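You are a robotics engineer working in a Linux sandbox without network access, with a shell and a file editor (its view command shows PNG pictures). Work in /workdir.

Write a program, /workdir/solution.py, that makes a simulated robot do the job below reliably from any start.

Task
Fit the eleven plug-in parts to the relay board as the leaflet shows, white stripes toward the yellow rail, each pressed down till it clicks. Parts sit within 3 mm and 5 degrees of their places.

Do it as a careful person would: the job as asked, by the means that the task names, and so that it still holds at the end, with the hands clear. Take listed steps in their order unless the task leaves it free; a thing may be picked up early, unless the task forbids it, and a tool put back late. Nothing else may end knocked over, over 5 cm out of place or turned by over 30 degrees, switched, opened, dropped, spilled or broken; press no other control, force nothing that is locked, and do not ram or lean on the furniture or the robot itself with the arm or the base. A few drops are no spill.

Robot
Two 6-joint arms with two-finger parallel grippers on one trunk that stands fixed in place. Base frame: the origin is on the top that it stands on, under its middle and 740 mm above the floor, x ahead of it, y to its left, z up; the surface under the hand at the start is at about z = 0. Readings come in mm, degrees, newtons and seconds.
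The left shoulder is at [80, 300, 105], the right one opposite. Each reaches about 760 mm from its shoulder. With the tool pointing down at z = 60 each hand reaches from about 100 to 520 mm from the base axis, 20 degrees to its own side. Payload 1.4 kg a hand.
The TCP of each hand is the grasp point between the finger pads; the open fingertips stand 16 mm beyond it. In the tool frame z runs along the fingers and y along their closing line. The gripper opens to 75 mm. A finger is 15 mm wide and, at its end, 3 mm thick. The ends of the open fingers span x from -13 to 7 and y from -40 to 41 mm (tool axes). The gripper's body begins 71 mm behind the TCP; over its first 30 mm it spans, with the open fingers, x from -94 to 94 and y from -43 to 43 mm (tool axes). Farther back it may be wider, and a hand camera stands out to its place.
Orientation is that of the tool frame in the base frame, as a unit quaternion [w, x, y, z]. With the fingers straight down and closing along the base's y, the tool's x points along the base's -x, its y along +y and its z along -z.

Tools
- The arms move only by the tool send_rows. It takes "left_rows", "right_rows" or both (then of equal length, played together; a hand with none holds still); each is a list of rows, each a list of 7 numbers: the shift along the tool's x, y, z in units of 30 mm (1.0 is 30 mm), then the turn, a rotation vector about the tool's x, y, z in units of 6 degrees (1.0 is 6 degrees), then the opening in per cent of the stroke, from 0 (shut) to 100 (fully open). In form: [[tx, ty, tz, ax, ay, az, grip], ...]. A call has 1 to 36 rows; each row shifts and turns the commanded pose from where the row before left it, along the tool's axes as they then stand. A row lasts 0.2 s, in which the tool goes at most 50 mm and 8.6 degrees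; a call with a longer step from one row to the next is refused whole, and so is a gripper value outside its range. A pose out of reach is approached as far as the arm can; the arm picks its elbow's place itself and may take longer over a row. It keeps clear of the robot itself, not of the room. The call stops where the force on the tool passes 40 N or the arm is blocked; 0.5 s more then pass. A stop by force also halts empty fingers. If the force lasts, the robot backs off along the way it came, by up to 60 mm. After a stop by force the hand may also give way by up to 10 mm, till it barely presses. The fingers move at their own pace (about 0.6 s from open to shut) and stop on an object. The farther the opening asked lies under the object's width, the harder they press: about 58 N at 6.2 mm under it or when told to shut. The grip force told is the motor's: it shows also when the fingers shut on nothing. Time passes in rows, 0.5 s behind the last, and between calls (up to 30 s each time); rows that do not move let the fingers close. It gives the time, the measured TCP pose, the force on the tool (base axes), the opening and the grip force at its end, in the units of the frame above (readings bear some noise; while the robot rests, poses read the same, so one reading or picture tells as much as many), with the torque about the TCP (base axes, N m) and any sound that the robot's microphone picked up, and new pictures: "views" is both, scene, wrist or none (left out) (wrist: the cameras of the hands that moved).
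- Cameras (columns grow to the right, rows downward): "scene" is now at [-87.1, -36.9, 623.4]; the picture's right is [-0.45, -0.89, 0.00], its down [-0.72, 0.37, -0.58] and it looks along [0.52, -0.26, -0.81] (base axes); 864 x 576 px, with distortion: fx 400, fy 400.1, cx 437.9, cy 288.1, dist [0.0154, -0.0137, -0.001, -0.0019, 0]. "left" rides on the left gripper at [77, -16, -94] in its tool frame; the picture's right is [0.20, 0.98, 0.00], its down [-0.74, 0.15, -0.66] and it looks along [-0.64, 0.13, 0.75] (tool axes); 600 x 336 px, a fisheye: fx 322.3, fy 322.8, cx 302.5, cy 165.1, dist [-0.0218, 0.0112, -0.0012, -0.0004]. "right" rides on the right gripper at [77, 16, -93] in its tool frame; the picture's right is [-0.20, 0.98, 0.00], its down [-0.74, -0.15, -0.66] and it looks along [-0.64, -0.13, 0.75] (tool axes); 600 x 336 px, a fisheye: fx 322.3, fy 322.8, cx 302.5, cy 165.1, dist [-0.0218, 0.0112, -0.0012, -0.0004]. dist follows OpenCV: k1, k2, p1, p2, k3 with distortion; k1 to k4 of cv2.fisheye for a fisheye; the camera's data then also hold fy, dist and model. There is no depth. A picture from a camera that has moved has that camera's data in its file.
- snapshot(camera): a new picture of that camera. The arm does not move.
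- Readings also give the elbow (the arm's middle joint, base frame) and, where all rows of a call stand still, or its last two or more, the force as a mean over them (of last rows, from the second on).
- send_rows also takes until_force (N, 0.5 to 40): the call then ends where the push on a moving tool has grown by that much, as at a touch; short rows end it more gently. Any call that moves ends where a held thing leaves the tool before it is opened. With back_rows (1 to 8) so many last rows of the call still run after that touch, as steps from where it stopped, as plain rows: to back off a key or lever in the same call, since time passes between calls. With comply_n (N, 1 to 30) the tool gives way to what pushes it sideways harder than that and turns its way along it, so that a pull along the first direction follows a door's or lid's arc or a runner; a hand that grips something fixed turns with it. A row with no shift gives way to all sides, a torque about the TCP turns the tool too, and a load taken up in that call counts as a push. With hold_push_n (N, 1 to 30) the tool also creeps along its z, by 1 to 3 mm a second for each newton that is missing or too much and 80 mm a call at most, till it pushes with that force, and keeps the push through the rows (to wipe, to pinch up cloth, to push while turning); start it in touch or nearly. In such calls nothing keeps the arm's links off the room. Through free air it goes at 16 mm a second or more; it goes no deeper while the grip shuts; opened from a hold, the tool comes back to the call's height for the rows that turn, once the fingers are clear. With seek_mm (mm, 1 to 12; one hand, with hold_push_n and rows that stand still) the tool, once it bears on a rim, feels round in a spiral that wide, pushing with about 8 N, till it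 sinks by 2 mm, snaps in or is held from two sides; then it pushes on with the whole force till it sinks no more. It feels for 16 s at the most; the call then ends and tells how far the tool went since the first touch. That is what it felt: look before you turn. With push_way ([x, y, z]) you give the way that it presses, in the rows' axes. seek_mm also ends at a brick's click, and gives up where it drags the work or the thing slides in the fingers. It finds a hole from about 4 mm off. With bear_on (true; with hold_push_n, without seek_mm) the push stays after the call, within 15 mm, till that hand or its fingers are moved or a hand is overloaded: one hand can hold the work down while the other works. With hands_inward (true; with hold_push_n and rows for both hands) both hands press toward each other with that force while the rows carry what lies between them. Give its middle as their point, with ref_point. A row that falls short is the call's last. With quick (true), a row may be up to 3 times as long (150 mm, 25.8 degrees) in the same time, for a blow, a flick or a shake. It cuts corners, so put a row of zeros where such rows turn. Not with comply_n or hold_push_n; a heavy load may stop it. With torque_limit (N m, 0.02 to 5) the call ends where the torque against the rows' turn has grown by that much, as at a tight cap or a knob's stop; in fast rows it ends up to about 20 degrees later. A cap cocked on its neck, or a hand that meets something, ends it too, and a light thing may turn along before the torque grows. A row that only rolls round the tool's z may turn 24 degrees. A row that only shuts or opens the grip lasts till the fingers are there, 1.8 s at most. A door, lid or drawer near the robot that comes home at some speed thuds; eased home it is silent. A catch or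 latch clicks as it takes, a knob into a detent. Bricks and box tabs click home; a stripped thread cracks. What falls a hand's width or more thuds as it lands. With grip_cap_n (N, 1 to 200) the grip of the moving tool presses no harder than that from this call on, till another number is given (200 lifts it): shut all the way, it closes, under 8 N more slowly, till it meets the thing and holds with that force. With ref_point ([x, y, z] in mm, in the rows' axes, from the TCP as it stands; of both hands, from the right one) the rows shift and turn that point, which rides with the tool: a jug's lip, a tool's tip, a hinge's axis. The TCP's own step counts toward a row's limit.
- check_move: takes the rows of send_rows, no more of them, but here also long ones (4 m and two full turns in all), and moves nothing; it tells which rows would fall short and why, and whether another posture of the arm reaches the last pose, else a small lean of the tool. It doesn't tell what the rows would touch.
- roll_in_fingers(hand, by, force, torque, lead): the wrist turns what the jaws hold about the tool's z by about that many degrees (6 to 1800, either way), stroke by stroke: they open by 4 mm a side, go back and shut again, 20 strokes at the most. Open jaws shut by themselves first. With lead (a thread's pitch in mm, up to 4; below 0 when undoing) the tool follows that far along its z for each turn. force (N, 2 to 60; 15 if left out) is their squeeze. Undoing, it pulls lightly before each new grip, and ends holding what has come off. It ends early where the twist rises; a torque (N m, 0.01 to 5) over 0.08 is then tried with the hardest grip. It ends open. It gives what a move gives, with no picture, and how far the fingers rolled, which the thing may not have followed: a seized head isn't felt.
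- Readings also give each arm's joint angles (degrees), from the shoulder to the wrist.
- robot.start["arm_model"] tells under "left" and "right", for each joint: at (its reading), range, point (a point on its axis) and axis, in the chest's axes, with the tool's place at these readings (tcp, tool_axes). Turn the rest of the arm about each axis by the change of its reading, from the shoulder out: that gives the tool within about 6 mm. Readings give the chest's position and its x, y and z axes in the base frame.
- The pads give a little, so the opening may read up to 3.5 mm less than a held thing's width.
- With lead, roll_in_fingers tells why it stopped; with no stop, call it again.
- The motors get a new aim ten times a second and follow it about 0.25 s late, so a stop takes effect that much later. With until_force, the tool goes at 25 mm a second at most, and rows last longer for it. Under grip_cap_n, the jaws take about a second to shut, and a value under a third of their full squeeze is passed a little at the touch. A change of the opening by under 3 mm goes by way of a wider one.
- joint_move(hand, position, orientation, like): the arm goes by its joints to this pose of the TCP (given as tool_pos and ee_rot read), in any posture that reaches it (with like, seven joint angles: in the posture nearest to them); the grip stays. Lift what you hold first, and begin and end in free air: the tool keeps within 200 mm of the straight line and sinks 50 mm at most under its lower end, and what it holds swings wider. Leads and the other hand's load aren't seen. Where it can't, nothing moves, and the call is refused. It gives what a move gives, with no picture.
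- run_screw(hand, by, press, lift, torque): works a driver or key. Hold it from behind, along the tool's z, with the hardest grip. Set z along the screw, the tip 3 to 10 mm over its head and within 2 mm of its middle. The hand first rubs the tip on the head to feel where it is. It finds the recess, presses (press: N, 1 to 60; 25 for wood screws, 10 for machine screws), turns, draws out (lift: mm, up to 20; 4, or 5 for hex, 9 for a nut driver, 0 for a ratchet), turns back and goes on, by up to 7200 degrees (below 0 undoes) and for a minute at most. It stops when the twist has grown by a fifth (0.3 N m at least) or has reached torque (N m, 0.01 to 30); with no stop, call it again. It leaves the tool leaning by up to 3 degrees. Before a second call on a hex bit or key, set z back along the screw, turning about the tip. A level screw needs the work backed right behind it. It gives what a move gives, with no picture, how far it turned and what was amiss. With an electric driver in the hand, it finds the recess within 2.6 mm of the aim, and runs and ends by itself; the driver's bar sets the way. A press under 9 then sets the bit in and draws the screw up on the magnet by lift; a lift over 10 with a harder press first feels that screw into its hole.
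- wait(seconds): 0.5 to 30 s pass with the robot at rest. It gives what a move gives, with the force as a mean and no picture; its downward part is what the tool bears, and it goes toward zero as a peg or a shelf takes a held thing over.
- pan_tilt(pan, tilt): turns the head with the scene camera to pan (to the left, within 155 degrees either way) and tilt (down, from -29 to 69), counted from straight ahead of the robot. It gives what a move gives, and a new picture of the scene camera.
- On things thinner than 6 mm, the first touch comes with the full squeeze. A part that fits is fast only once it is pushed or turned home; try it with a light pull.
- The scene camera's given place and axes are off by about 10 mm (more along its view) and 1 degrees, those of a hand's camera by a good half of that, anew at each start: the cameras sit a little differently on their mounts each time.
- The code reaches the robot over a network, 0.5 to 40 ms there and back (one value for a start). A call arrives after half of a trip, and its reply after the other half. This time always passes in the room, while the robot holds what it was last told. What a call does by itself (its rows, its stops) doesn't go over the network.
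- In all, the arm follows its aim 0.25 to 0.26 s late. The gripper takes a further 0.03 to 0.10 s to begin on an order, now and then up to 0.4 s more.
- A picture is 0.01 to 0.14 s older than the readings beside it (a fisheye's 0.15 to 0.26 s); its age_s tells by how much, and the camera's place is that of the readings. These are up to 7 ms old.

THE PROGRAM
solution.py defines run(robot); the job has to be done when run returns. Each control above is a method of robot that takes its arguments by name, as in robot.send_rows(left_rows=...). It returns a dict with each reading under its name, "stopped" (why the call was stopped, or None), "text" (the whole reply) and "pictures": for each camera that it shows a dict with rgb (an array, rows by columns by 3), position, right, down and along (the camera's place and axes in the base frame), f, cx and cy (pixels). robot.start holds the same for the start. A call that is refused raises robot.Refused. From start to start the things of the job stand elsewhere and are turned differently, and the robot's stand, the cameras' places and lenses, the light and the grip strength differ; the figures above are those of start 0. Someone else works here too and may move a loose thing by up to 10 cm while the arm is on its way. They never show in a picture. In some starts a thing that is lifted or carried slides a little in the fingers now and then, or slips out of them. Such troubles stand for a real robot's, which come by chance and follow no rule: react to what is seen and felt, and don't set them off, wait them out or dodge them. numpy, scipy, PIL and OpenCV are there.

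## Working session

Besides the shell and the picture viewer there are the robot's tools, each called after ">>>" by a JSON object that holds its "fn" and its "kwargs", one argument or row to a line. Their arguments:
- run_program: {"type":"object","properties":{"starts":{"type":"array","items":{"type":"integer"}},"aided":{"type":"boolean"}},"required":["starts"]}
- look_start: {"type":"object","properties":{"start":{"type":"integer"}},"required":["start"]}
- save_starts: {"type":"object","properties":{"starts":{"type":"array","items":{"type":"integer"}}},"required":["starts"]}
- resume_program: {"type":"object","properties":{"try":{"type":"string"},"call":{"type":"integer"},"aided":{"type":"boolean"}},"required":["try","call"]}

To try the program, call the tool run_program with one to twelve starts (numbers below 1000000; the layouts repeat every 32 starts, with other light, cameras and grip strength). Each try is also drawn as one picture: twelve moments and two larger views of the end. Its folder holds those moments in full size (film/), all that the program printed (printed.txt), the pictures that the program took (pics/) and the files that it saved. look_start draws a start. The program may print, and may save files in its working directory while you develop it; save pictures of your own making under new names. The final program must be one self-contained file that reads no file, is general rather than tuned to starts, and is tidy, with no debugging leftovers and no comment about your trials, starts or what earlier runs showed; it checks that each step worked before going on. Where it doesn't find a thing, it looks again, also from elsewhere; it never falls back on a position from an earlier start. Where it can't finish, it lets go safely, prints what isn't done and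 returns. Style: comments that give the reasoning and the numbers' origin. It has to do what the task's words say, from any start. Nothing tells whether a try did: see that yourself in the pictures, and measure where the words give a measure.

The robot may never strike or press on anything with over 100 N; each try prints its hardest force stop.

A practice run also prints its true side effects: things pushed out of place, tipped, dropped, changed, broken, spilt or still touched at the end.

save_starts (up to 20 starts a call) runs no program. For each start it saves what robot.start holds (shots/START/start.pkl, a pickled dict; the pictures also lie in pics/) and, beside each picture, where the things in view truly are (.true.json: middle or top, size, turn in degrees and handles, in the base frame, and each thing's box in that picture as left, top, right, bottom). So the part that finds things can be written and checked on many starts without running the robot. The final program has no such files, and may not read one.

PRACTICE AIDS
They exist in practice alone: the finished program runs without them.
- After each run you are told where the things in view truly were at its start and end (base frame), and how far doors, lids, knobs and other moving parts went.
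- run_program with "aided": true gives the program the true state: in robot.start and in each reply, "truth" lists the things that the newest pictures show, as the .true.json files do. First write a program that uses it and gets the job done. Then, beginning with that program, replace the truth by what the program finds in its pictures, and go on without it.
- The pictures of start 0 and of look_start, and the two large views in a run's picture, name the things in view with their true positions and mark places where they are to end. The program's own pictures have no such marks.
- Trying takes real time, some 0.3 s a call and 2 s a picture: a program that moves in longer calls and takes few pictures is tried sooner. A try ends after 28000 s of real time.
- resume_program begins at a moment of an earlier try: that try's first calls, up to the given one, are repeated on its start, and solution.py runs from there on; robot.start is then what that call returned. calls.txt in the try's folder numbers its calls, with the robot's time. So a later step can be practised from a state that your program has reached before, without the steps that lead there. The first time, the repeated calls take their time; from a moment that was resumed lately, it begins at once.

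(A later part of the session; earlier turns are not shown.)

```bash
cd /workdir; ls -la . src dev; wc -l src/*; cat src/10_geometry.py src/20_models.py
```

```text
.:
total 124
drwxr-xr-x  9 agent agent  4096 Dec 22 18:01 .
drwxr-xr-x 22 root  root   4096 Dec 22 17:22 ..
drwxr-xr-x  2 agent agent  4096 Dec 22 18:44 dev
drwxr-xr-x  2 agent agent  4096 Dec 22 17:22 pics
drwxr-xr-x 19 agent agent  4096 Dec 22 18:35 runs
drwxr-xr-x 34 agent agent  4096 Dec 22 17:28 shots
-rw-r--r--  1 agent agent 83618 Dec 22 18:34 solution.py
drwxr-xr-x  2 agent agent  4096 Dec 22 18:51 src
drwxr-xr-x  3 agent agent  4096 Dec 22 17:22 start0
drwxr-xr-x  4 agent agent  4096 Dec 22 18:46 tmp

dev:
total 208
drwxr-xr-x 2 agent agent   4096 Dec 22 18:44 .
drwxr-xr-x 9 agent agent   4096 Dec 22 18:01 ..
-rw-r--r-- 1 agent agent   3938 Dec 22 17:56 ba2.py
-rw-r--r-- 1 agent agent   3839 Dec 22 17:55 ba_board.py
-rw-r--r-- 1 agent agent   3244 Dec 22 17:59 ba_fing.py
-rw-r--r-- 1 agent agent   2601 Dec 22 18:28 ba_parts.py
-rw-r--r-- 1 agent agent   6561 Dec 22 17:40 base0.py
-rw-r--r-- 1 agent agent    286 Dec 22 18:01 build.py
-rw-r--r-- 1 agent agent    807 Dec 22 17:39 ds.py
-rw-r--r-- 1 agent agent   3093 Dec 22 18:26 dv.py
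-rw-r--r-- 1 agent agent   6888 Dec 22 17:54 eng0.py
-rw-r--r-- 1 agent agent   1218 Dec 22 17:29 exp1.py
-rw-r--r-- 1 agent agent    996 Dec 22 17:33 exp2.py
-rw-r--r-- 1 agent agent   1240 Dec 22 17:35 exp3.py
-rw-r--r-- 1 agent agent   1154 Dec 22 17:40 exp4.py
-rw-r--r-- 1 agent agent   1722 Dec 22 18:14 exp5.py
-rw-r--r-- 1 agent agent    968 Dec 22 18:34 exp6.py
-rw-r--r-- 1 agent agent   1068 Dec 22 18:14 fake.py
-rw-r--r-- 1 agent agent   2091 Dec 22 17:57 kfit.py
-rw-r--r-- 1 agent agent 101086 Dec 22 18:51 lib.py
-rw-r--r-- 1 agent agent    887 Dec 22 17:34 mont.py
-rw-r--r-- 1 agent agent   2284 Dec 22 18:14 rec.py
-rw-r--r-- 1 agent agent   1848 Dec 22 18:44 replay8.py
-rw-r--r-- 1 agent agent   1957 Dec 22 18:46 sfit.py
-rw-r--r-- 1 agent agent   1717 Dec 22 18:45 sights.py
-rw-r--r-- 1 agent agent    306 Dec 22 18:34 smoke.py

src:
total 128
drwxr-xr-x 2 agent agent  4096 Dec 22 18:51 .
drwxr-xr-x 9 agent agent  4096 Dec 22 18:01 ..
-rw-r--r-- 1 agent agent  8127 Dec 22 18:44 10_geometry.py
-rw-r--r-- 1 agent agent  4026 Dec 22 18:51 20_models.py
-rw-r--r-- 1 agent agent  5825 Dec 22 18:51 22_parts.py
-rw-r--r-- 1 agent agent 11899 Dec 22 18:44 30_picture.py
-rw-r--r-- 1 agent agent  9639 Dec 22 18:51 40_arm.py
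-rw-r--r-- 1 agent agent  6548 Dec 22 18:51 44_survey.py
-rw-r--r-- 1 agent agent  8913 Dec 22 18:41 46_room.py
-rw-r--r-- 1 agent agent  6804 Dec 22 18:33 50_find.py
-rw-r--r-- 1 agent agent 10104 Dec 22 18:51 52_locate.py
-rw-r--r-- 1 agent agent  3307 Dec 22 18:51 54_spot.py
-rw-r--r-- 1 agent agent 11665 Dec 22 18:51 60_cell.py
-rw-r--r-- 1 agent agent  9113 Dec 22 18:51 64_inventory.py
-rw-r--r-- 1 agent agent  5116 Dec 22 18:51 70_grasp.py
   202 src/10_geometry.py
    71 src/20_models.py
   122 src/22_parts.py
   220 src/30_picture.py
   188 src/40_arm.py
   124 src/44_survey.py
   173 src/46_room.py
   123 src/50_find.py
   172 src/52_locate.py
    59 src/54_spot.py
   225 src/60_cell.py
   163 src/64_inventory.py
    86 src/70_grasp.py
  1928 total
import copy
import functools
import heapq
import itertools

import cv2
import numpy as np
from scipy.spatial import ConvexHull
from scipy.spatial.transform import Rotation

UP = np.array([0.0, 0.0, 1.0])


# ------------------------------------------------------------------------------ poses
# Lengths are in mm. A pose is a 4 x 4 matrix; angles are in degrees unless said otherwise.

def turn(rotvec):
    """Rotation matrix of a rotation vector in radians."""
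    return cv2.Rodrigues(np.asarray(rotvec, float))[0]


def rotvec_of(rotation):
    return Rotation.from_matrix(rotation).as_rotvec()


def angle_of(rotation):
    return np.degrees(np.arccos(np.clip((np.trace(rotation[:3, :3]) - 1) / 2, -1, 1)))


def about_x(angle):
    return turn([np.radians(angle), 0, 0])


def about_y(angle):
    return turn([0, np.radians(angle), 0])


def about_z(angle):
    return turn([0, 0, np.radians(angle)])


def pose(rotation=np.eye(3), position=(0, 0, 0)):
    result = np.eye(4)
    result[:3, :3] = rotation
    result[:3, 3] = position
    return result


def inverse(frame):
    return pose(frame[:3, :3].T, -frame[:3, :3].T @ frame[:3, 3])


def apply(frame, points):
    return np.asarray(points, float) @ frame[:3, :3].T + frame[:3, 3]


def shifted(frame, shift):
    return pose(frame[:3, :3], frame[:3, 3] + shift)


def twisted(frame, twist, pivot):
    """The frame shifted by twist[:3] and turned about the pivot by twist[3:] (radians)."""
    rotation = turn(twist[3:])
    return pose(rotation, pivot - rotation @ pivot + twist[:3]) @ frame


def twist_between(start, end, pivot):
    """The twist for which twisted(start, twist, pivot) is end."""
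    motion = end @ inverse(start)
    return np.r_[apply(motion, pivot) - pivot, rotvec_of(motion[:3, :3])]


def unit(vectors):
    vectors = np.asarray(vectors, float)
    return vectors / (np.linalg.norm(vectors, axis=-1, keepdims=True) + 1e-12)


def heading_of(vector):
    return np.degrees(np.arctan2(vector[1], vector[0]))


def wrapped(angle):
    return (angle + 180) % 360 - 180


def stiffness(shift, angle):
    """Information matrix of a twist, from its standard deviations in mm and degrees."""
    return np.diag(np.r_[np.ones(3) * shift, np.radians(np.ones(3) * angle)] ** -2.0)


# ----------------------------------------------------------------------------- shapes
# Colours of surfaces that face up, in pictures balanced so that the bench has BENCH_COLOUR.

BENCH_COLOUR = np.array([116.0, 134.0, 142.0])
MATERIALS = dict(
    bench=BENCH_COLOUR, pcb=(32, 100, 55), rail=(210, 170, 45), steel=(155, 152, 140),
    black=(40, 38, 38), beige=(195, 170, 140), header=(48, 118, 60), hole=(15, 15, 15),
    white=(220, 214, 200), orange=(220, 122, 45), blue=(80, 148, 208), red=(200, 42, 36),
    yellow=(220, 180, 32), purple=(110, 52, 135), green=(60, 148, 82), finger=(54, 53, 52),
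    pink=(210, 148, 148), metal=(150, 148, 140), paper=(215, 210, 198), pins=(120, 125, 110))
MATERIAL = {name: index for index, name in enumerate(MATERIALS)}
COLOURS = np.array(list(MATERIALS.values()), float)


def box(material, xs, ys, zs):
    return material, np.array(list(itertools.product(xs, ys, zs)), float)


def span(middle, half):
    return middle - half, middle + half


def cylinder(material, x, y, radius, zs, sides=12):
    angles = (np.arange(sides) + 0.5) * 2 * np.pi / sides
    return material, np.array([[x + radius * np.cos(a), y + radius * np.sin(a), z]
                               for a in angles for z in zs])


class Shape:
    """A union of convex solids, each given as (material, corner points)."""

    def __init__(self, solids, spacing=2.0):
        self.solids = solids
        self.corners = np.vstack([points for _, points in solids])
        planes, lines, count = [], [], 0
        for _, points in solids:
            facets = ConvexHull(points).equations
            repeated = np.tril(np.abs(facets[:, None] - facets).max(2) < 1e-4, -1).any(1)
            planes.append(facets[~repeated])
            touches = (np.abs(points @ planes[-1][:, :3].T + planes[-1][:, 3]) < 1e-4) * 1
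            lines.append(count + np.argwhere(np.tril(touches @ touches.T >= 2, -1)))
            count += len(points)
        sizes = [len(faces) for faces in planes]
        self.planes = np.vstack(planes)
        self.first = np.cumsum([0] + sizes[:-1])
        self.faces = self.first[:, None] + np.minimum(np.arange(max(sizes)),
                                                      np.array(sizes)[:, None] - 1)
        self.material = np.repeat([MATERIAL[name] for name, _ in solids], sizes)
        self.middles = np.array([(p.max(0) + p.min(0)) / 2 for _, p in solids])
        self.radii = np.array([np.linalg.norm(p - middle, axis=1).max() + 0.1
                               for (_, p), middle in zip(solids, self.middles)])
        self.low, self.high = self.corners.min(0), self.corners.max(0)
        self.middle = (self.low + self.high) / 2
        self.hull = self.corners[ConvexHull(self.corners).vertices]
        self._sample_edges(np.vstack(lines), spacing)

    def _sample_edges(self, lines, spacing):
        """Points along the edges; long edges get them up to three times as far apart."""
        lengths = np.linalg.norm(self.corners[lines[:, 1]] - self.corners[lines[:, 0]], axis=1)
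        counts = (lengths / np.clip(lengths / 25, spacing, 3 * spacing)).astype(int)
        counts = np.where(lengths < 1.2, 0, np.maximum(counts, 1))
        ends = np.repeat(lines, counts, axis=0)
        share = np.concatenate([(np.arange(n) + 0.5) / max(n, 1) for n in counts])[:, None]
        points = self.corners[ends[:, 0]] * (1 - share) + self.corners[ends[:, 1]] * share
        outside = self.distance(points) > -1e-3
        self.edge_ends, self.edge_share = ends[outside], share[outside]
        self.edge_points = points[outside]
        self.edge_ways = unit(self.corners[ends[:, 1]] - self.corners[ends[:, 0]])[outside]

    def distance(self, points):
        """Distance of points from the shape (a lower bound); negative inside."""
        heights = self.planes[:, :3] @ points.T + self.planes[:, 3:]
        return heights[self.faces].max(1).min(0)

    def cast(self, origin, rays):
        """Depth and face of the first hit of each ray; inf and -1 where it misses."""
        depth, face = np.full(len(rays), np.inf), np.full(len(rays), -1)
        toward = self.middles - origin
        ray, solid = np.nonzero(np.maximum(rays @ toward.T, 0) ** 2
                                > (toward ** 2).sum(1) - self.radii ** 2)
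        if len(ray):
            heights = self.planes[:, :3] @ origin + self.planes[:, 3]
            planes = self.faces[solid]
            slope = np.einsum("ijk,ik->ij", self.planes[planes, :3], rays[ray]) + 1e-12
            reach = -heights[planes] / slope
            entries = np.where(slope < 0, reach, -np.inf)
            entry = entries.max(1)
            hits = np.flatnonzero((entry > 0) & (entry < np.where(slope > 0, reach, np.inf).min(1)))
            hits = hits[np.argsort(-entry[hits])]
            depth[ray[hits]] = entry[hits]
            face[ray[hits]] = planes[hits, entries[hits].argmax(1)]
        return depth, face


def cast(bodies, origin, rays):
    """Depth, body index, material and normal of what the rays meet among (shape, pose) pairs."""
    depth, body = np.full(len(rays), 1e5), np.full(len(rays), -1)
    material, normal = np.full(len(rays), MATERIAL["bench"]), np.tile(UP, (len(rays), 1))
    for index, (shape, frame) in enumerate(bodies):
        rotation = frame[:3, :3]
        reach, face = shape.cast((origin - frame[:3, 3]) @ rotation, rays @ rotation)
        nearer = np.flatnonzero(reach < depth)
        depth[nearer], body[nearer] = reach[nearer], index
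        material[nearer] = shape.material[face[nearer]]
        normal[nearer] = shape.planes[face[nearer], :3] @ rotation.T
    return depth, body, material, normal


def shaded(material, normal):
    """Expected colour: the light comes from above, upright faces get about 0.62 of it."""
    return COLOURS[material] * (0.62 + 0.38 * np.clip(normal[:, 2:], -0.3, 1))


# ------------------------------------------------------------------------ the hardware
# The measures below were taken from close pictures of the board, the parts and the fingers.
# Board frame: origin on the bench under the board's middle, x to the right when the yellow
# rail is in front, y away from the rail.

PCB_TOP = 24.0
# name: x, y, half width, half depth, rim above the PCB, material
SOCKETS = {
    "K1": (-84, 46, 12.7, 15.75, 15.4, "black"), "K2": (-34, 46, 12.7, 15.75, 15.4, "black"),
    "K3": (16, 46, 12.7, 15.75, 15.4, "black"), "K4": (66, 46, 12.7, 15.75, 15.4, "black"),
    "F1": (-84, -6, 16.7, 6.75, 15.4, "black"), "F2": (-28, -6, 16.7, 6.75, 15.4, "black"),
    "U1": (36, -6, 22.45, 14.95, 16.0, "beige"), "BZ1": (98, -12, 13.0, 16.45, 15.8, "beige"),
    "X1": (-84, -56, 10.0, 6.85, 9.0, "header"), "X2": (-24, -56, 17.5, 6.85, 9.0, "header"),
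    "X3": (40, -56, 12.5, 6.85, 9.0, "header")}
SOCKET_FLOOR = PCB_TOP + 7.75
# The slots in the sockets' floors, by the socket's first letter: x, y, half length.
SLOTS = {"K": [(0, 9, 2.6), (-5.5, 1, 2.6), (5.5, 1, 2.6), (-5.5, -9, 2.6), (5.5, -9, 2.6)],
         "F": [(-8, 0, 4.7), (8, 0, 4.7)], "U": [(0, 7.9, 8.1), (0, -7.9, 15.7)],
         "B": [(0, 7, 2.1), (-5, -6, 2.1), (5, -6, 2.1)], "X": []}


def board_base():
    """The fixture's plate, the PCB and the two rails."""
    return [box("steel", (-147, 147), (-90, 90), (0, 4)),
            box("pcb", (-124.6, 124.6), (-78, 78), (PCB_TOP - 1.6, PCB_TOP)),
            box("rail", (-125, 125), (-88, -78), (4, PCB_TOP + 0.4)),
            box("steel", (-125, 125), (78, 88), (4, PCB_TOP + 0.1))]


def socket_solids(name):
    """Four walls that slope inward at the top, a floor, and its slots."""
    x, y, wide, deep, rim, material = SOCKETS[name]
    profile = [(0, PCB_TOP), (0, PCB_TOP + rim), (2, PCB_TOP + rim - 3), (2, PCB_TOP)]
    solids = []
    for side in (-1, 1):
        for signs in ([(-1, side), (1, side)], [(side, -1), (side, 1)]):
            solids.append((material, np.array([[x + a * (wide - inset), y + b * (deep - inset), z]
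                                               for a, b in signs for inset, z in profile])))
    if SLOTS[name[0]]:
        solids.append(box(material, span(x, wide - 2), span(y, deep - 2), (PCB_TOP, SOCKET_FLOOR)))
    return solids + [box("hole", span(x + a, half), span(y + b, 0.9),
                         (SOCKET_FLOOR - 1, SOCKET_FLOOR + 0.05)) for a, b, half in SLOTS[name[0]]]


BOARD = Shape(board_base() + [s for name in SOCKETS for s in socket_solids(name)], 2.5)
# Boxes that hold all of the board: plate, PCB with rails, the two clamps, and the sockets.
BOARD_LIMITS = ([((-147, -90, -10), (147, 90, 4)), ((-125, -88, 0), (125, 88, PCB_TOP + 0.4)),
                 ((-143, -62, 0), (-118, -36, PCB_TOP + 8)), ((118, -62, 0), (143, -36, PCB_TOP + 8))]
                + [((x - wide, y - deep, 0), (x + wide, y + deep, PCB_TOP + rim))
                   for x, y, wide, deep, rim, _ in SOCKETS.values()])
KITTING_BLOCK = Shape([box("pink", (-85, 85), (-70, 70), (0, 12))])
# The leaflet is a card that leans back by 25 degrees from the front edge of its flat foot.
CARD = pose(about_x(-25), (0, -96.5, 0))
LEAFLET = Shape([("paper", apply(CARD, box("paper", (-210, 210), (0, 1), (0, 292))[1]))], 4)

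# Tool frame: z along the fingers, y along their closing line, the camera on the +x side.
# Sections of a finger from its tip backward: z, back x, front x, inner y, outer y.
FINGER_SECTIONS = [(13.9, -6.6, 5.4, 0, 2.9), (-13.2, -29.6, 5.7, 0.8, 7.5),
                   (-50.8, -63.6, 5.8, 3.2, 23.2), (-64.3, -63.6, 4.9, 3.2, 24.1)]
FINGERTIP = 16.0


@functools.lru_cache(None)
def finger_shape(opening):
    solids = []
    for side in (-1, 1):
        rings = [[[x, side * (y + opening / 2), z] for x in (back, front) for y in (inner, outer)]
                 for z, back, front, inner, outer in FINGER_SECTIONS]
        solids += [("finger", np.vstack(pair)) for pair in zip(rings, rings[1:])]
    return Shape(solids)
```

```bash
cd /workdir; cat src/22_parts.py src/30_picture.py
```

```text
# Part frame: origin under the middle of the pins' ends, z up, the white stripe toward -y.
# The first solid of each part is its body, whose underside comes to rest in the socket.

def stripe(half, ys, z):
    return box("white", span(0, half), ys, (z - 0.5, z + 0.1))


def relay_solids(colour):
    return ([box(colour, span(0, 10.3), span(0, 13.5), (6.5, 38)), stripe(9.1, (-12.2, -7), 38)]
            + [box("metal", span(x, 2), span(y, 0.4), (0, 9)) for x, y, _ in SLOTS["K"]])


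def fuse_solids(colour):
    return ([box(colour, span(0, 14.4), span(0, 3.85), (6.5, 24.8)),
             box(colour, span(0, 15), span(0, 4.7), (24.8, 28))]
            + [box("metal", span(x, 4.1), span(0, 0.4), (0, 9)) for x, _, _ in SLOTS["F"]])


def processor_solids():
    return ([box("purple", span(0, 20), span(0, 12.2), (6.75, 23.4)), stripe(18.1, (-12, -7.4), 23.4),
             box("metal", span(0, 12), (-5.4, 9.5), (22.4, 26))]
            + [box("pins", span(x, half - 0.6), span(y, 0.4), (0, 7)) for x, y, half in SLOTS["U"]])


def buzzer_solids():
    return ([box("black", span(0, 10.3), span(0, 14), (7, 18.35)), stripe(9.15, (-12.9, -8.1), 18.35),
             cylinder("black", 0, 3.2, 9.86, (17.35, 31), 20)]
            + [box("metal", span(x, 1.3), span(y, 0.4), (0, 7)) for x, y, _ in SLOTS["B"]])


def terminal_solids(ways):
    half = 2.5 * ways
    solids = [box("green", span(0, half), span(0, 7.1), (9.9, 26)), stripe(half - 0.6, (-6.8, -2.55), 26),
              box("green", span(0, half), (-3.4, 5), (0, 9.9)), box("green", span(0, 1.1), (5, 6.75), (0, 9.9))]
    for x in 5 * np.arange(ways) - 2.5 * (ways - 1):
        solids += [box("hole", span(x, 1.5), (-7.2, -6), (12.5, 18.5)),
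                   cylinder("pins", x, 2.8, 1.9, (25, 26.1), 6)]
    return solids


def spread_directions(count):
    heights = 1 - (2 * np.arange(count) + 1) / count
    angles = np.arange(count) * np.pi * (3 - 5 ** 0.5)
    rings = np.sqrt(1 - heights ** 2)
    return np.c_[rings * np.cos(angles), rings * np.sin(angles), heights]


def axes_along(direction):
    """Some right-handed axes whose z is the given unit vector."""
    x = unit(np.cross([0.12, 0.99, 0.07], direction))
    return np.array([x, np.cross(direction, x), direction]).T


SIGHT_LINES = spread_directions(300)


# The ways in which a box can lie flat: on its foot, on its four sides, on its top.
LYING = np.array([np.eye(3), about_x(90), about_x(-90), about_y(90), about_y(-90), about_x(180)])


def turn_between(start, end):
    return Rotation.align_vectors([end], [start])[0].as_matrix()


class Kind:
    """A kind of part. A fuse has no stripe and fits either way round."""

    def __init__(self, name, colour, solids):
        self.name, self.colour, self.shape = name, colour, Shape(solids, 1.5)
        self.striped = any(material == "white" for material, _ in solids)

    def lying(self):
        """LYING for this part, each on the largest face of its hull that is nearly level then."""
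        hull = ConvexHull(self.shape.hull)
        a, b, c = hull.points[hull.simplices.T]
        normals, areas = hull.equations[:, :3], np.linalg.norm(np.cross(b - a, c - a), axis=1)
        areas = (normals @ normals.T > 0.9999) @ areas
        return np.array([turn_between(way @ normals[np.argmax(areas * (normals @ way[2] < -0.99))], -UP) @ way
                         for way in LYING])

    def aspects(self):
        """Along each of SIGHT_LINES: 400 evenly spread points that show, taken from the part's
        middle, their materials, and the area that they cover together (mm2)."""
        shape, distance = self.shape, 170
        spread = (np.arange(1, 801)[:, None] * [0.7548777, 0.5698403]) % 1
        points, materials, areas = [], [], []
        for line in SIGHT_LINES:
            axes, eye = axes_along(line), shape.middle - distance * line
            local = (shape.corners - eye) @ axes
            flat = local[:, :2] / local[:, 2:]
            rays = unit(np.c_[flat.min(0) + spread * np.ptp(flat, axis=0), np.ones(800)]) @ axes.T
            depth, face = shape.cast(eye, rays)
            hits = np.resize(np.flatnonzero(face >= 0), 400)
            points.append(eye + rays[hits] * depth[hits, None] - shape.middle)
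            materials.append(shape.material[face[hits]])
            areas.append((face >= 0).mean() * np.ptp(flat, axis=0).prod() * distance ** 2)
        return np.array(points, np.float32), np.array(materials), np.array(areas)


KINDS = {kind.name: kind for kind in (
    Kind("buzzer", "black", buzzer_solids()), Kind("processor module", "purple", processor_solids()),
    *(Kind(f"{colour} fuse", colour, fuse_solids(colour)) for colour in ("red", "yellow")),
    *(Kind(f"{colour} relay", colour, relay_solids(colour)) for colour in ("blue", "orange")),
    *(Kind(f"{ways}-way terminal block", "green", terminal_solids(ways)) for ways in (3, 4, 6)))}
# The leaflet's steps 2 to 5, in its order (step 1 shows the bare board).
STEPS = [{"BZ1": "buzzer", "U1": "processor module"},
         {"F1": "red fuse", "F2": "yellow fuse"},
         {"K1": "blue relay", "K2": "orange relay", "K3": "orange relay", "K4": "blue relay"},
         {"X1": "3-way terminal block", "X2": "6-way terminal block", "X3": "4-way terminal block"}]


def seat_of(name, kind):
    """A part's pose on the board when it is home in the named socket, and the height of the
    socket's rim in the part's frame."""
    x, y, _, _, rim, _ = SOCKETS[name]
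    underside = kind.shape.solids[0][1][:, 2].min()
    # A terminal block sits on the rim, and its plug is 0.8 mm off its middle.
    place = (x, y - 0.8, PCB_TOP + rim - underside) if name[0] == "X" else (x, y, SOCKET_FLOOR - underside)
    return pose(position=place), PCB_TOP + rim - place[2]

# --------------------------------------------------------------------------- pictures

# Brightness, red against green and yellow against blue, weighted to like noise.
OPPONENT = np.array([[1 / 3, 1 / 3, 1 / 3], [0.9, -0.9, 0], [0.375, 0.375, -0.75]], np.float32)


def log_chroma(rgb):
    logs = np.log(np.asarray(rgb, np.float32) + 4)
    return np.stack([logs[..., 0] - logs[..., 1], logs[..., 2] - logs[..., 1]], -1)


class Picture:
    """A picture with its lens and its camera's pose; `fingers` are the bodies that hide it."""

    def __init__(self, data, arm=None):
        self.raw = data["rgb"]
        self.size = np.array(self.raw.shape[1::-1])
        self.fisheye = data["model"] == "fisheye"
        self.focal = np.array([data["f"], data["fy"]])
        self.centre = np.array([data["cx"], data["cy"]])
        self.distortion = np.array(data["dist"], float)
        axes = np.array([data["right"], data["down"], data["along"]]).T
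        self.pose = self.told = pose(Rotation.from_matrix(axes).as_matrix(), data["position"])
        self.camera, self.fingers = "scene", []
        if arm:
            self.camera, self.read, self.causes = arm.hand, arm.read, arm.causes(arm.read)
            self.finger_shape = finger_shape(round(arm.width, 1))

    @property
    def eye(self):
        return self.pose[:3, 3]

    def project(self, points):
        local = (np.asarray(points, float) - self.eye) @ self.pose[:3, :3]
        k = self.distortion
        if self.fisheye:
            radius = np.hypot(local[..., 0], local[..., 1]) + 1e-9
            angle = np.arctan2(radius, local[..., 2])
            a2 = angle * angle
            bent = angle * (1 + a2 * (k[0] + a2 * (k[1] + a2 * (k[2] + a2 * k[3]))))
            return local[..., :2] * (bent / radius)[..., None] * self.focal + self.centre
        x, y = np.moveaxis(local[..., :2] / np.maximum(local[..., 2:], 1e-3), -1, 0)
        r2 = np.minimum(x * x + y * y, 3)
        gain = 1 + r2 * (k[0] + r2 * (k[1] + r2 * k[4]))
        flat = np.stack([x * gain + 2 * k[2] * x * y + k[3] * (r2 + 2 * x * x),
                         y * gain + 2 * k[3] * x * y + k[2] * (r2 + 2 * y * y)], -1)
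        return flat * self.focal + self.centre

    def rays(self, pixels):
        pixels = np.asarray(pixels, float)
        matrix = np.array([[self.focal[0], 0, self.centre[0]],
                           [0, self.focal[1], self.centre[1]], [0, 0, 1]])
        undistort = cv2.fisheye.undistortPoints if self.fisheye else cv2.undistortPoints
        flat = undistort(np.ascontiguousarray(pixels.reshape(-1, 1, 2)), matrix, self.distortion)
        local = unit(np.c_[flat[:, 0], np.ones(len(flat))])
        return (local @ self.pose[:3, :3].T).reshape(*pixels.shape[:-1], 3)

    def on_level(self, pixels, z):
        rays = self.rays(pixels)
        return self.eye + rays * ((z - self.eye[2]) / np.minimum(rays[..., 2:], -1e-3))

    def shows(self, pixels, margin=0):
        return ((pixels >= margin) & (pixels <= self.size - 1 - margin)).all(-1)

    @staticmethod
    def sample(image, pixels, method=cv2.INTER_LINEAR):
        """Values of an image at an (n, m, 2) array of pixels."""
        return cv2.remap(image, pixels.astype(np.float32), None, method,
                         borderMode=cv2.BORDER_REPLICATE)

    def bench_tint(self, points):
        """The commonest chroma at these points, most of which are on bare bench."""
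        pixels = self.project(points[:, None])
        colours = self.sample(self.raw, pixels)[self.shows(pixels)]
        chroma = log_chroma(colours[colours.mean(1) > 65])
        # Colour casts move the bench by up to 0.2; the pink blocks and the board lie farther.
        chroma = chroma[np.abs(chroma - log_chroma(BENCH_COLOUR)).max(1) < 0.25]
        if len(chroma) < 30:
            return None
        tint = np.median(chroma, 0)
        for radius in (0.1, 0.05, 0.03):
            distance = np.linalg.norm(chroma - tint, axis=1)
            tint = np.median(chroma[distance <= max(radius, distance.min())], 0)
        return tint

    def balance(self, tint):
        """Scale the colours so that the bench gets BENCH_COLOUR. A camera keeps its tint, but
        sets its exposure anew for each picture."""
        few = self.raw[::4, ::4].reshape(-1, 3)
        bench = few[(np.linalg.norm(log_chroma(few) - tint, axis=1) < 0.05) & (few[:, 1] > 50)]
        level = np.percentile(bench[:, 1], 60) if len(bench) > 150 else 150.0
        seen = (level + 4) * np.exp([tint[0], 0, tint[1]]) - 4
        self.rgb = self.raw * (BENCH_COLOUR / seen).astype(np.float32)
        self.features = cv2.GaussianBlur(self.rgb @ OPPONENT.T, (0, 0), 0.6)


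# ------------------------------------------------------------- fitting shapes to edges

class Edges:
    """The edges of a body that a picture should show, with the step in colour across each."""

    def __init__(self, picture, shape, frame, others=(), outline_only=False):
        self.picture = picture
        bodies = [(shape, frame), *others, *picture.fingers]
        eye, pixel = picture.eye, 1 / picture.focal[0]
        points, ways = apply(frame, shape.edge_points), shape.edge_ways @ frame[:3, :3].T
        depth, rays = np.linalg.norm(points - eye, axis=1), unit(points - eye)
        across = np.cross(rays, ways)
        keep = np.flatnonzero(picture.shows(picture.project(points), 4)
                              & (np.linalg.norm(across, axis=1) > 0.25)
                              & (rays @ picture.pose[:3, 2] > 0.3))
        keep = keep[cast(bodies, eye, rays[keep])[0] > depth[keep] - 0.5]
        across = unit(across)

        def beside(offsets):
            fan = np.vstack([rays[keep] + across[keep] * (pixel * d) for d in offsets])
            return [a.reshape(len(offsets), len(keep), *a.shape[1:]) for a in cast(bodies, eye, fan)]

        # A true edge has different surfaces on its two sides, the nearer one being the body's.
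        reach, body, material, normal = beside((-0.1, 0.1))
        own = np.where(reach[0] < reach[1], body[0], body[1]) == 0
        differs = material[0] != material[1]
        if not outline_only:
            differs |= ((normal[0] * normal[1]).sum(1) < 0.8) | (np.abs(reach[0] - reach[1]) > 3)
        keep = keep[own & differs & (np.abs(reach.min(0) - depth[keep]) < 0.5)]
        # It can be measured if both sides stay even for 2.5 pixels and no finger is near.
        _, body, material, normal = beside((-2.5, -1, 1, 2.5, -4, 4))
        colour = (shaded(material.ravel(), normal.reshape(-1, 3)) @ OPPONENT.T).reshape(6, -1, 3)
        step = (colour[2] + colour[3] - colour[1] - colour[0]) / 2
        size = np.linalg.norm(step, axis=1)
        uneven = (np.linalg.norm(colour[0] - colour[1], axis=1)
                  + np.linalg.norm(colour[2] - colour[3], axis=1))
        good = (uneven < 0.5 * size + 1) & (size > 6) & ~(body > len(others)).any(0)
        self.index, self.step = keep[good], step[good]
        self.crease = (material[1] == material[2])[good]
        self.local = shape.edge_points[self.index]
        points = points[self.index]
        pixels = picture.project(points)
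        along = unit(picture.project(points + 0.2 * ways[self.index]) - pixels)
        self.normals = np.c_[-along[:, 1], along[:, 0]]
        outward = picture.project(points + 0.2 * across[self.index]) - pixels
        self.normals *= np.sign((outward * self.normals).sum(1))[:, None]

    def match(self, frame, reach):
        """Find each edge within `reach` pixels of where the pose puts it, and weigh the find."""
        pixels = self.picture.project(apply(frame, self.local))
        self.found, self.weight = pixels, np.zeros(len(pixels))
        if not len(pixels):
            return
        offsets = np.arange(-reach - 1.5, reach + 1.51, 0.5)
        line = pixels[:, None] + offsets[:, None] * self.normals[:, None]
        along = (self.normals[:, ::-1] * [1, -1])[:, None]
        profile = sum(Picture.sample(self.picture.features, line + d * along, cv2.INTER_CUBIC)
                      for d in (-1.2, 0, 1.2)) / 3
        slope, offsets = profile[:, 4:] - profile[:, :-4], offsets[2:-2]
        size = np.linalg.norm(self.step, axis=1)
        rise = np.einsum("ijk,ik->ij", slope, unit(self.step))
        # Which of two faces of one material is the brighter depends on the lamps.
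        rise = np.where(self.crease[:, None], np.maximum(rise, -0.5 * rise), rise)
        score = rise * np.clip(rise / (np.linalg.norm(slope, axis=2) + 1e-6), 0, 1) ** 2
        inner = score[:, 1:-1]
        peaks = np.where((inner >= score[:, :-2]) & (inner > score[:, 2:]), inner, 0)
        merit = np.minimum(peaks / (0.45 * size[:, None]), 1) + 1e-4 * peaks
        best = (merit * np.exp(-0.7 * (offsets[1:-1] / reach) ** 2)).argmax(1)
        rows = np.arange(len(best))
        before, top, after = (rise[rows, best + k] for k in range(3))
        vertex = np.clip(0.5 * (before - after) / np.minimum(before - 2 * top + after, -1e-6), -1, 1)
        self.found = pixels + (offsets[best + 1] + 0.5 * vertex)[:, None] * self.normals
        strength = peaks[rows, best]
        self.weight = np.clip((strength - 2) / 14, 0, 1) * np.clip(strength / (0.25 * size), 0, 1)

    def misses(self, frame):
        """How far the edges found lie from those of the pose, in pixels."""
        return ((self.found - self.picture.project(apply(frame, self.local))) * self.normals).sum(1)

    def slopes(self, frame, pivot):
        """Pixels that each edge moves for each part of a twist about the pivot."""
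        points = apply(frame, self.local)
        moved = self.picture.project(points + 0.01 * np.eye(3)[:, None])
        gradient = ((moved - self.picture.project(points)) * self.normals).sum(2).T / 0.01
        return np.c_[gradient, np.cross(points - pivot, gradient)]


class Fit:
    """The pose of a shape that agrees best with the edges in the pictures and with a prior."""

    # Neighbouring edge points share their errors, so each counts as if good to one pixel only.
    PIXEL_ERROR = 1.0

    def __init__(self, pictures, shape, start, prior, reaches, others=(), pivot=None,
                 expected=None, outline_only=False):
        expected = start if expected is None else expected
        self.pivot = apply(expected, shape.middle) if pivot is None else pivot
        self.pose, made_at = start, None
        for reach in reaches:
            moved = np.inf if made_at is None else np.abs(
                apply(self.pose, shape.corners) - apply(made_at, shape.corners)).max()
            if moved > 1.5:
                made_at = self.pose
                self.edges = [Edges(p, shape, self.pose, others, outline_only) for p in pictures]
            for edges in self.edges:
                edges.match(self.pose, reach)
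            weight = np.concatenate([edges.weight for edges in self.edges])
            miss = np.concatenate([edges.misses(self.pose) for edges in self.edges])
            slopes = np.vstack([edges.slopes(self.pose, self.pivot) for edges in self.edges])
            pull = prior @ twist_between(self.pose, expected, self.pivot)
            twist = np.zeros(6)
            for scale in (0.6, 0.4, 0.25, 0.2, 0.2):
                trust = weight / (1 + ((miss - slopes @ twist) / (scale * reach + 0.5)) ** 2) ** 2
                weighted = slopes.T * (trust / self.PIXEL_ERROR ** 2)
                self.information = weighted @ slopes
                twist = np.linalg.solve(self.information + prior, weighted @ miss + pull)
            self.pose = twisted(self.pose, twist, self.pivot)
        self.pull = weighted @ (miss - slopes @ twist)
        close = weight * np.exp(-0.5 * ((miss - slopes @ twist) / 0.8) ** 2)
        due = np.concatenate([np.where(edges.crease, 0.3, 1) for edges in self.edges])
        self.matched = (close * due).sum()
        self.share = self.matched / max(due.sum(), 1)
```

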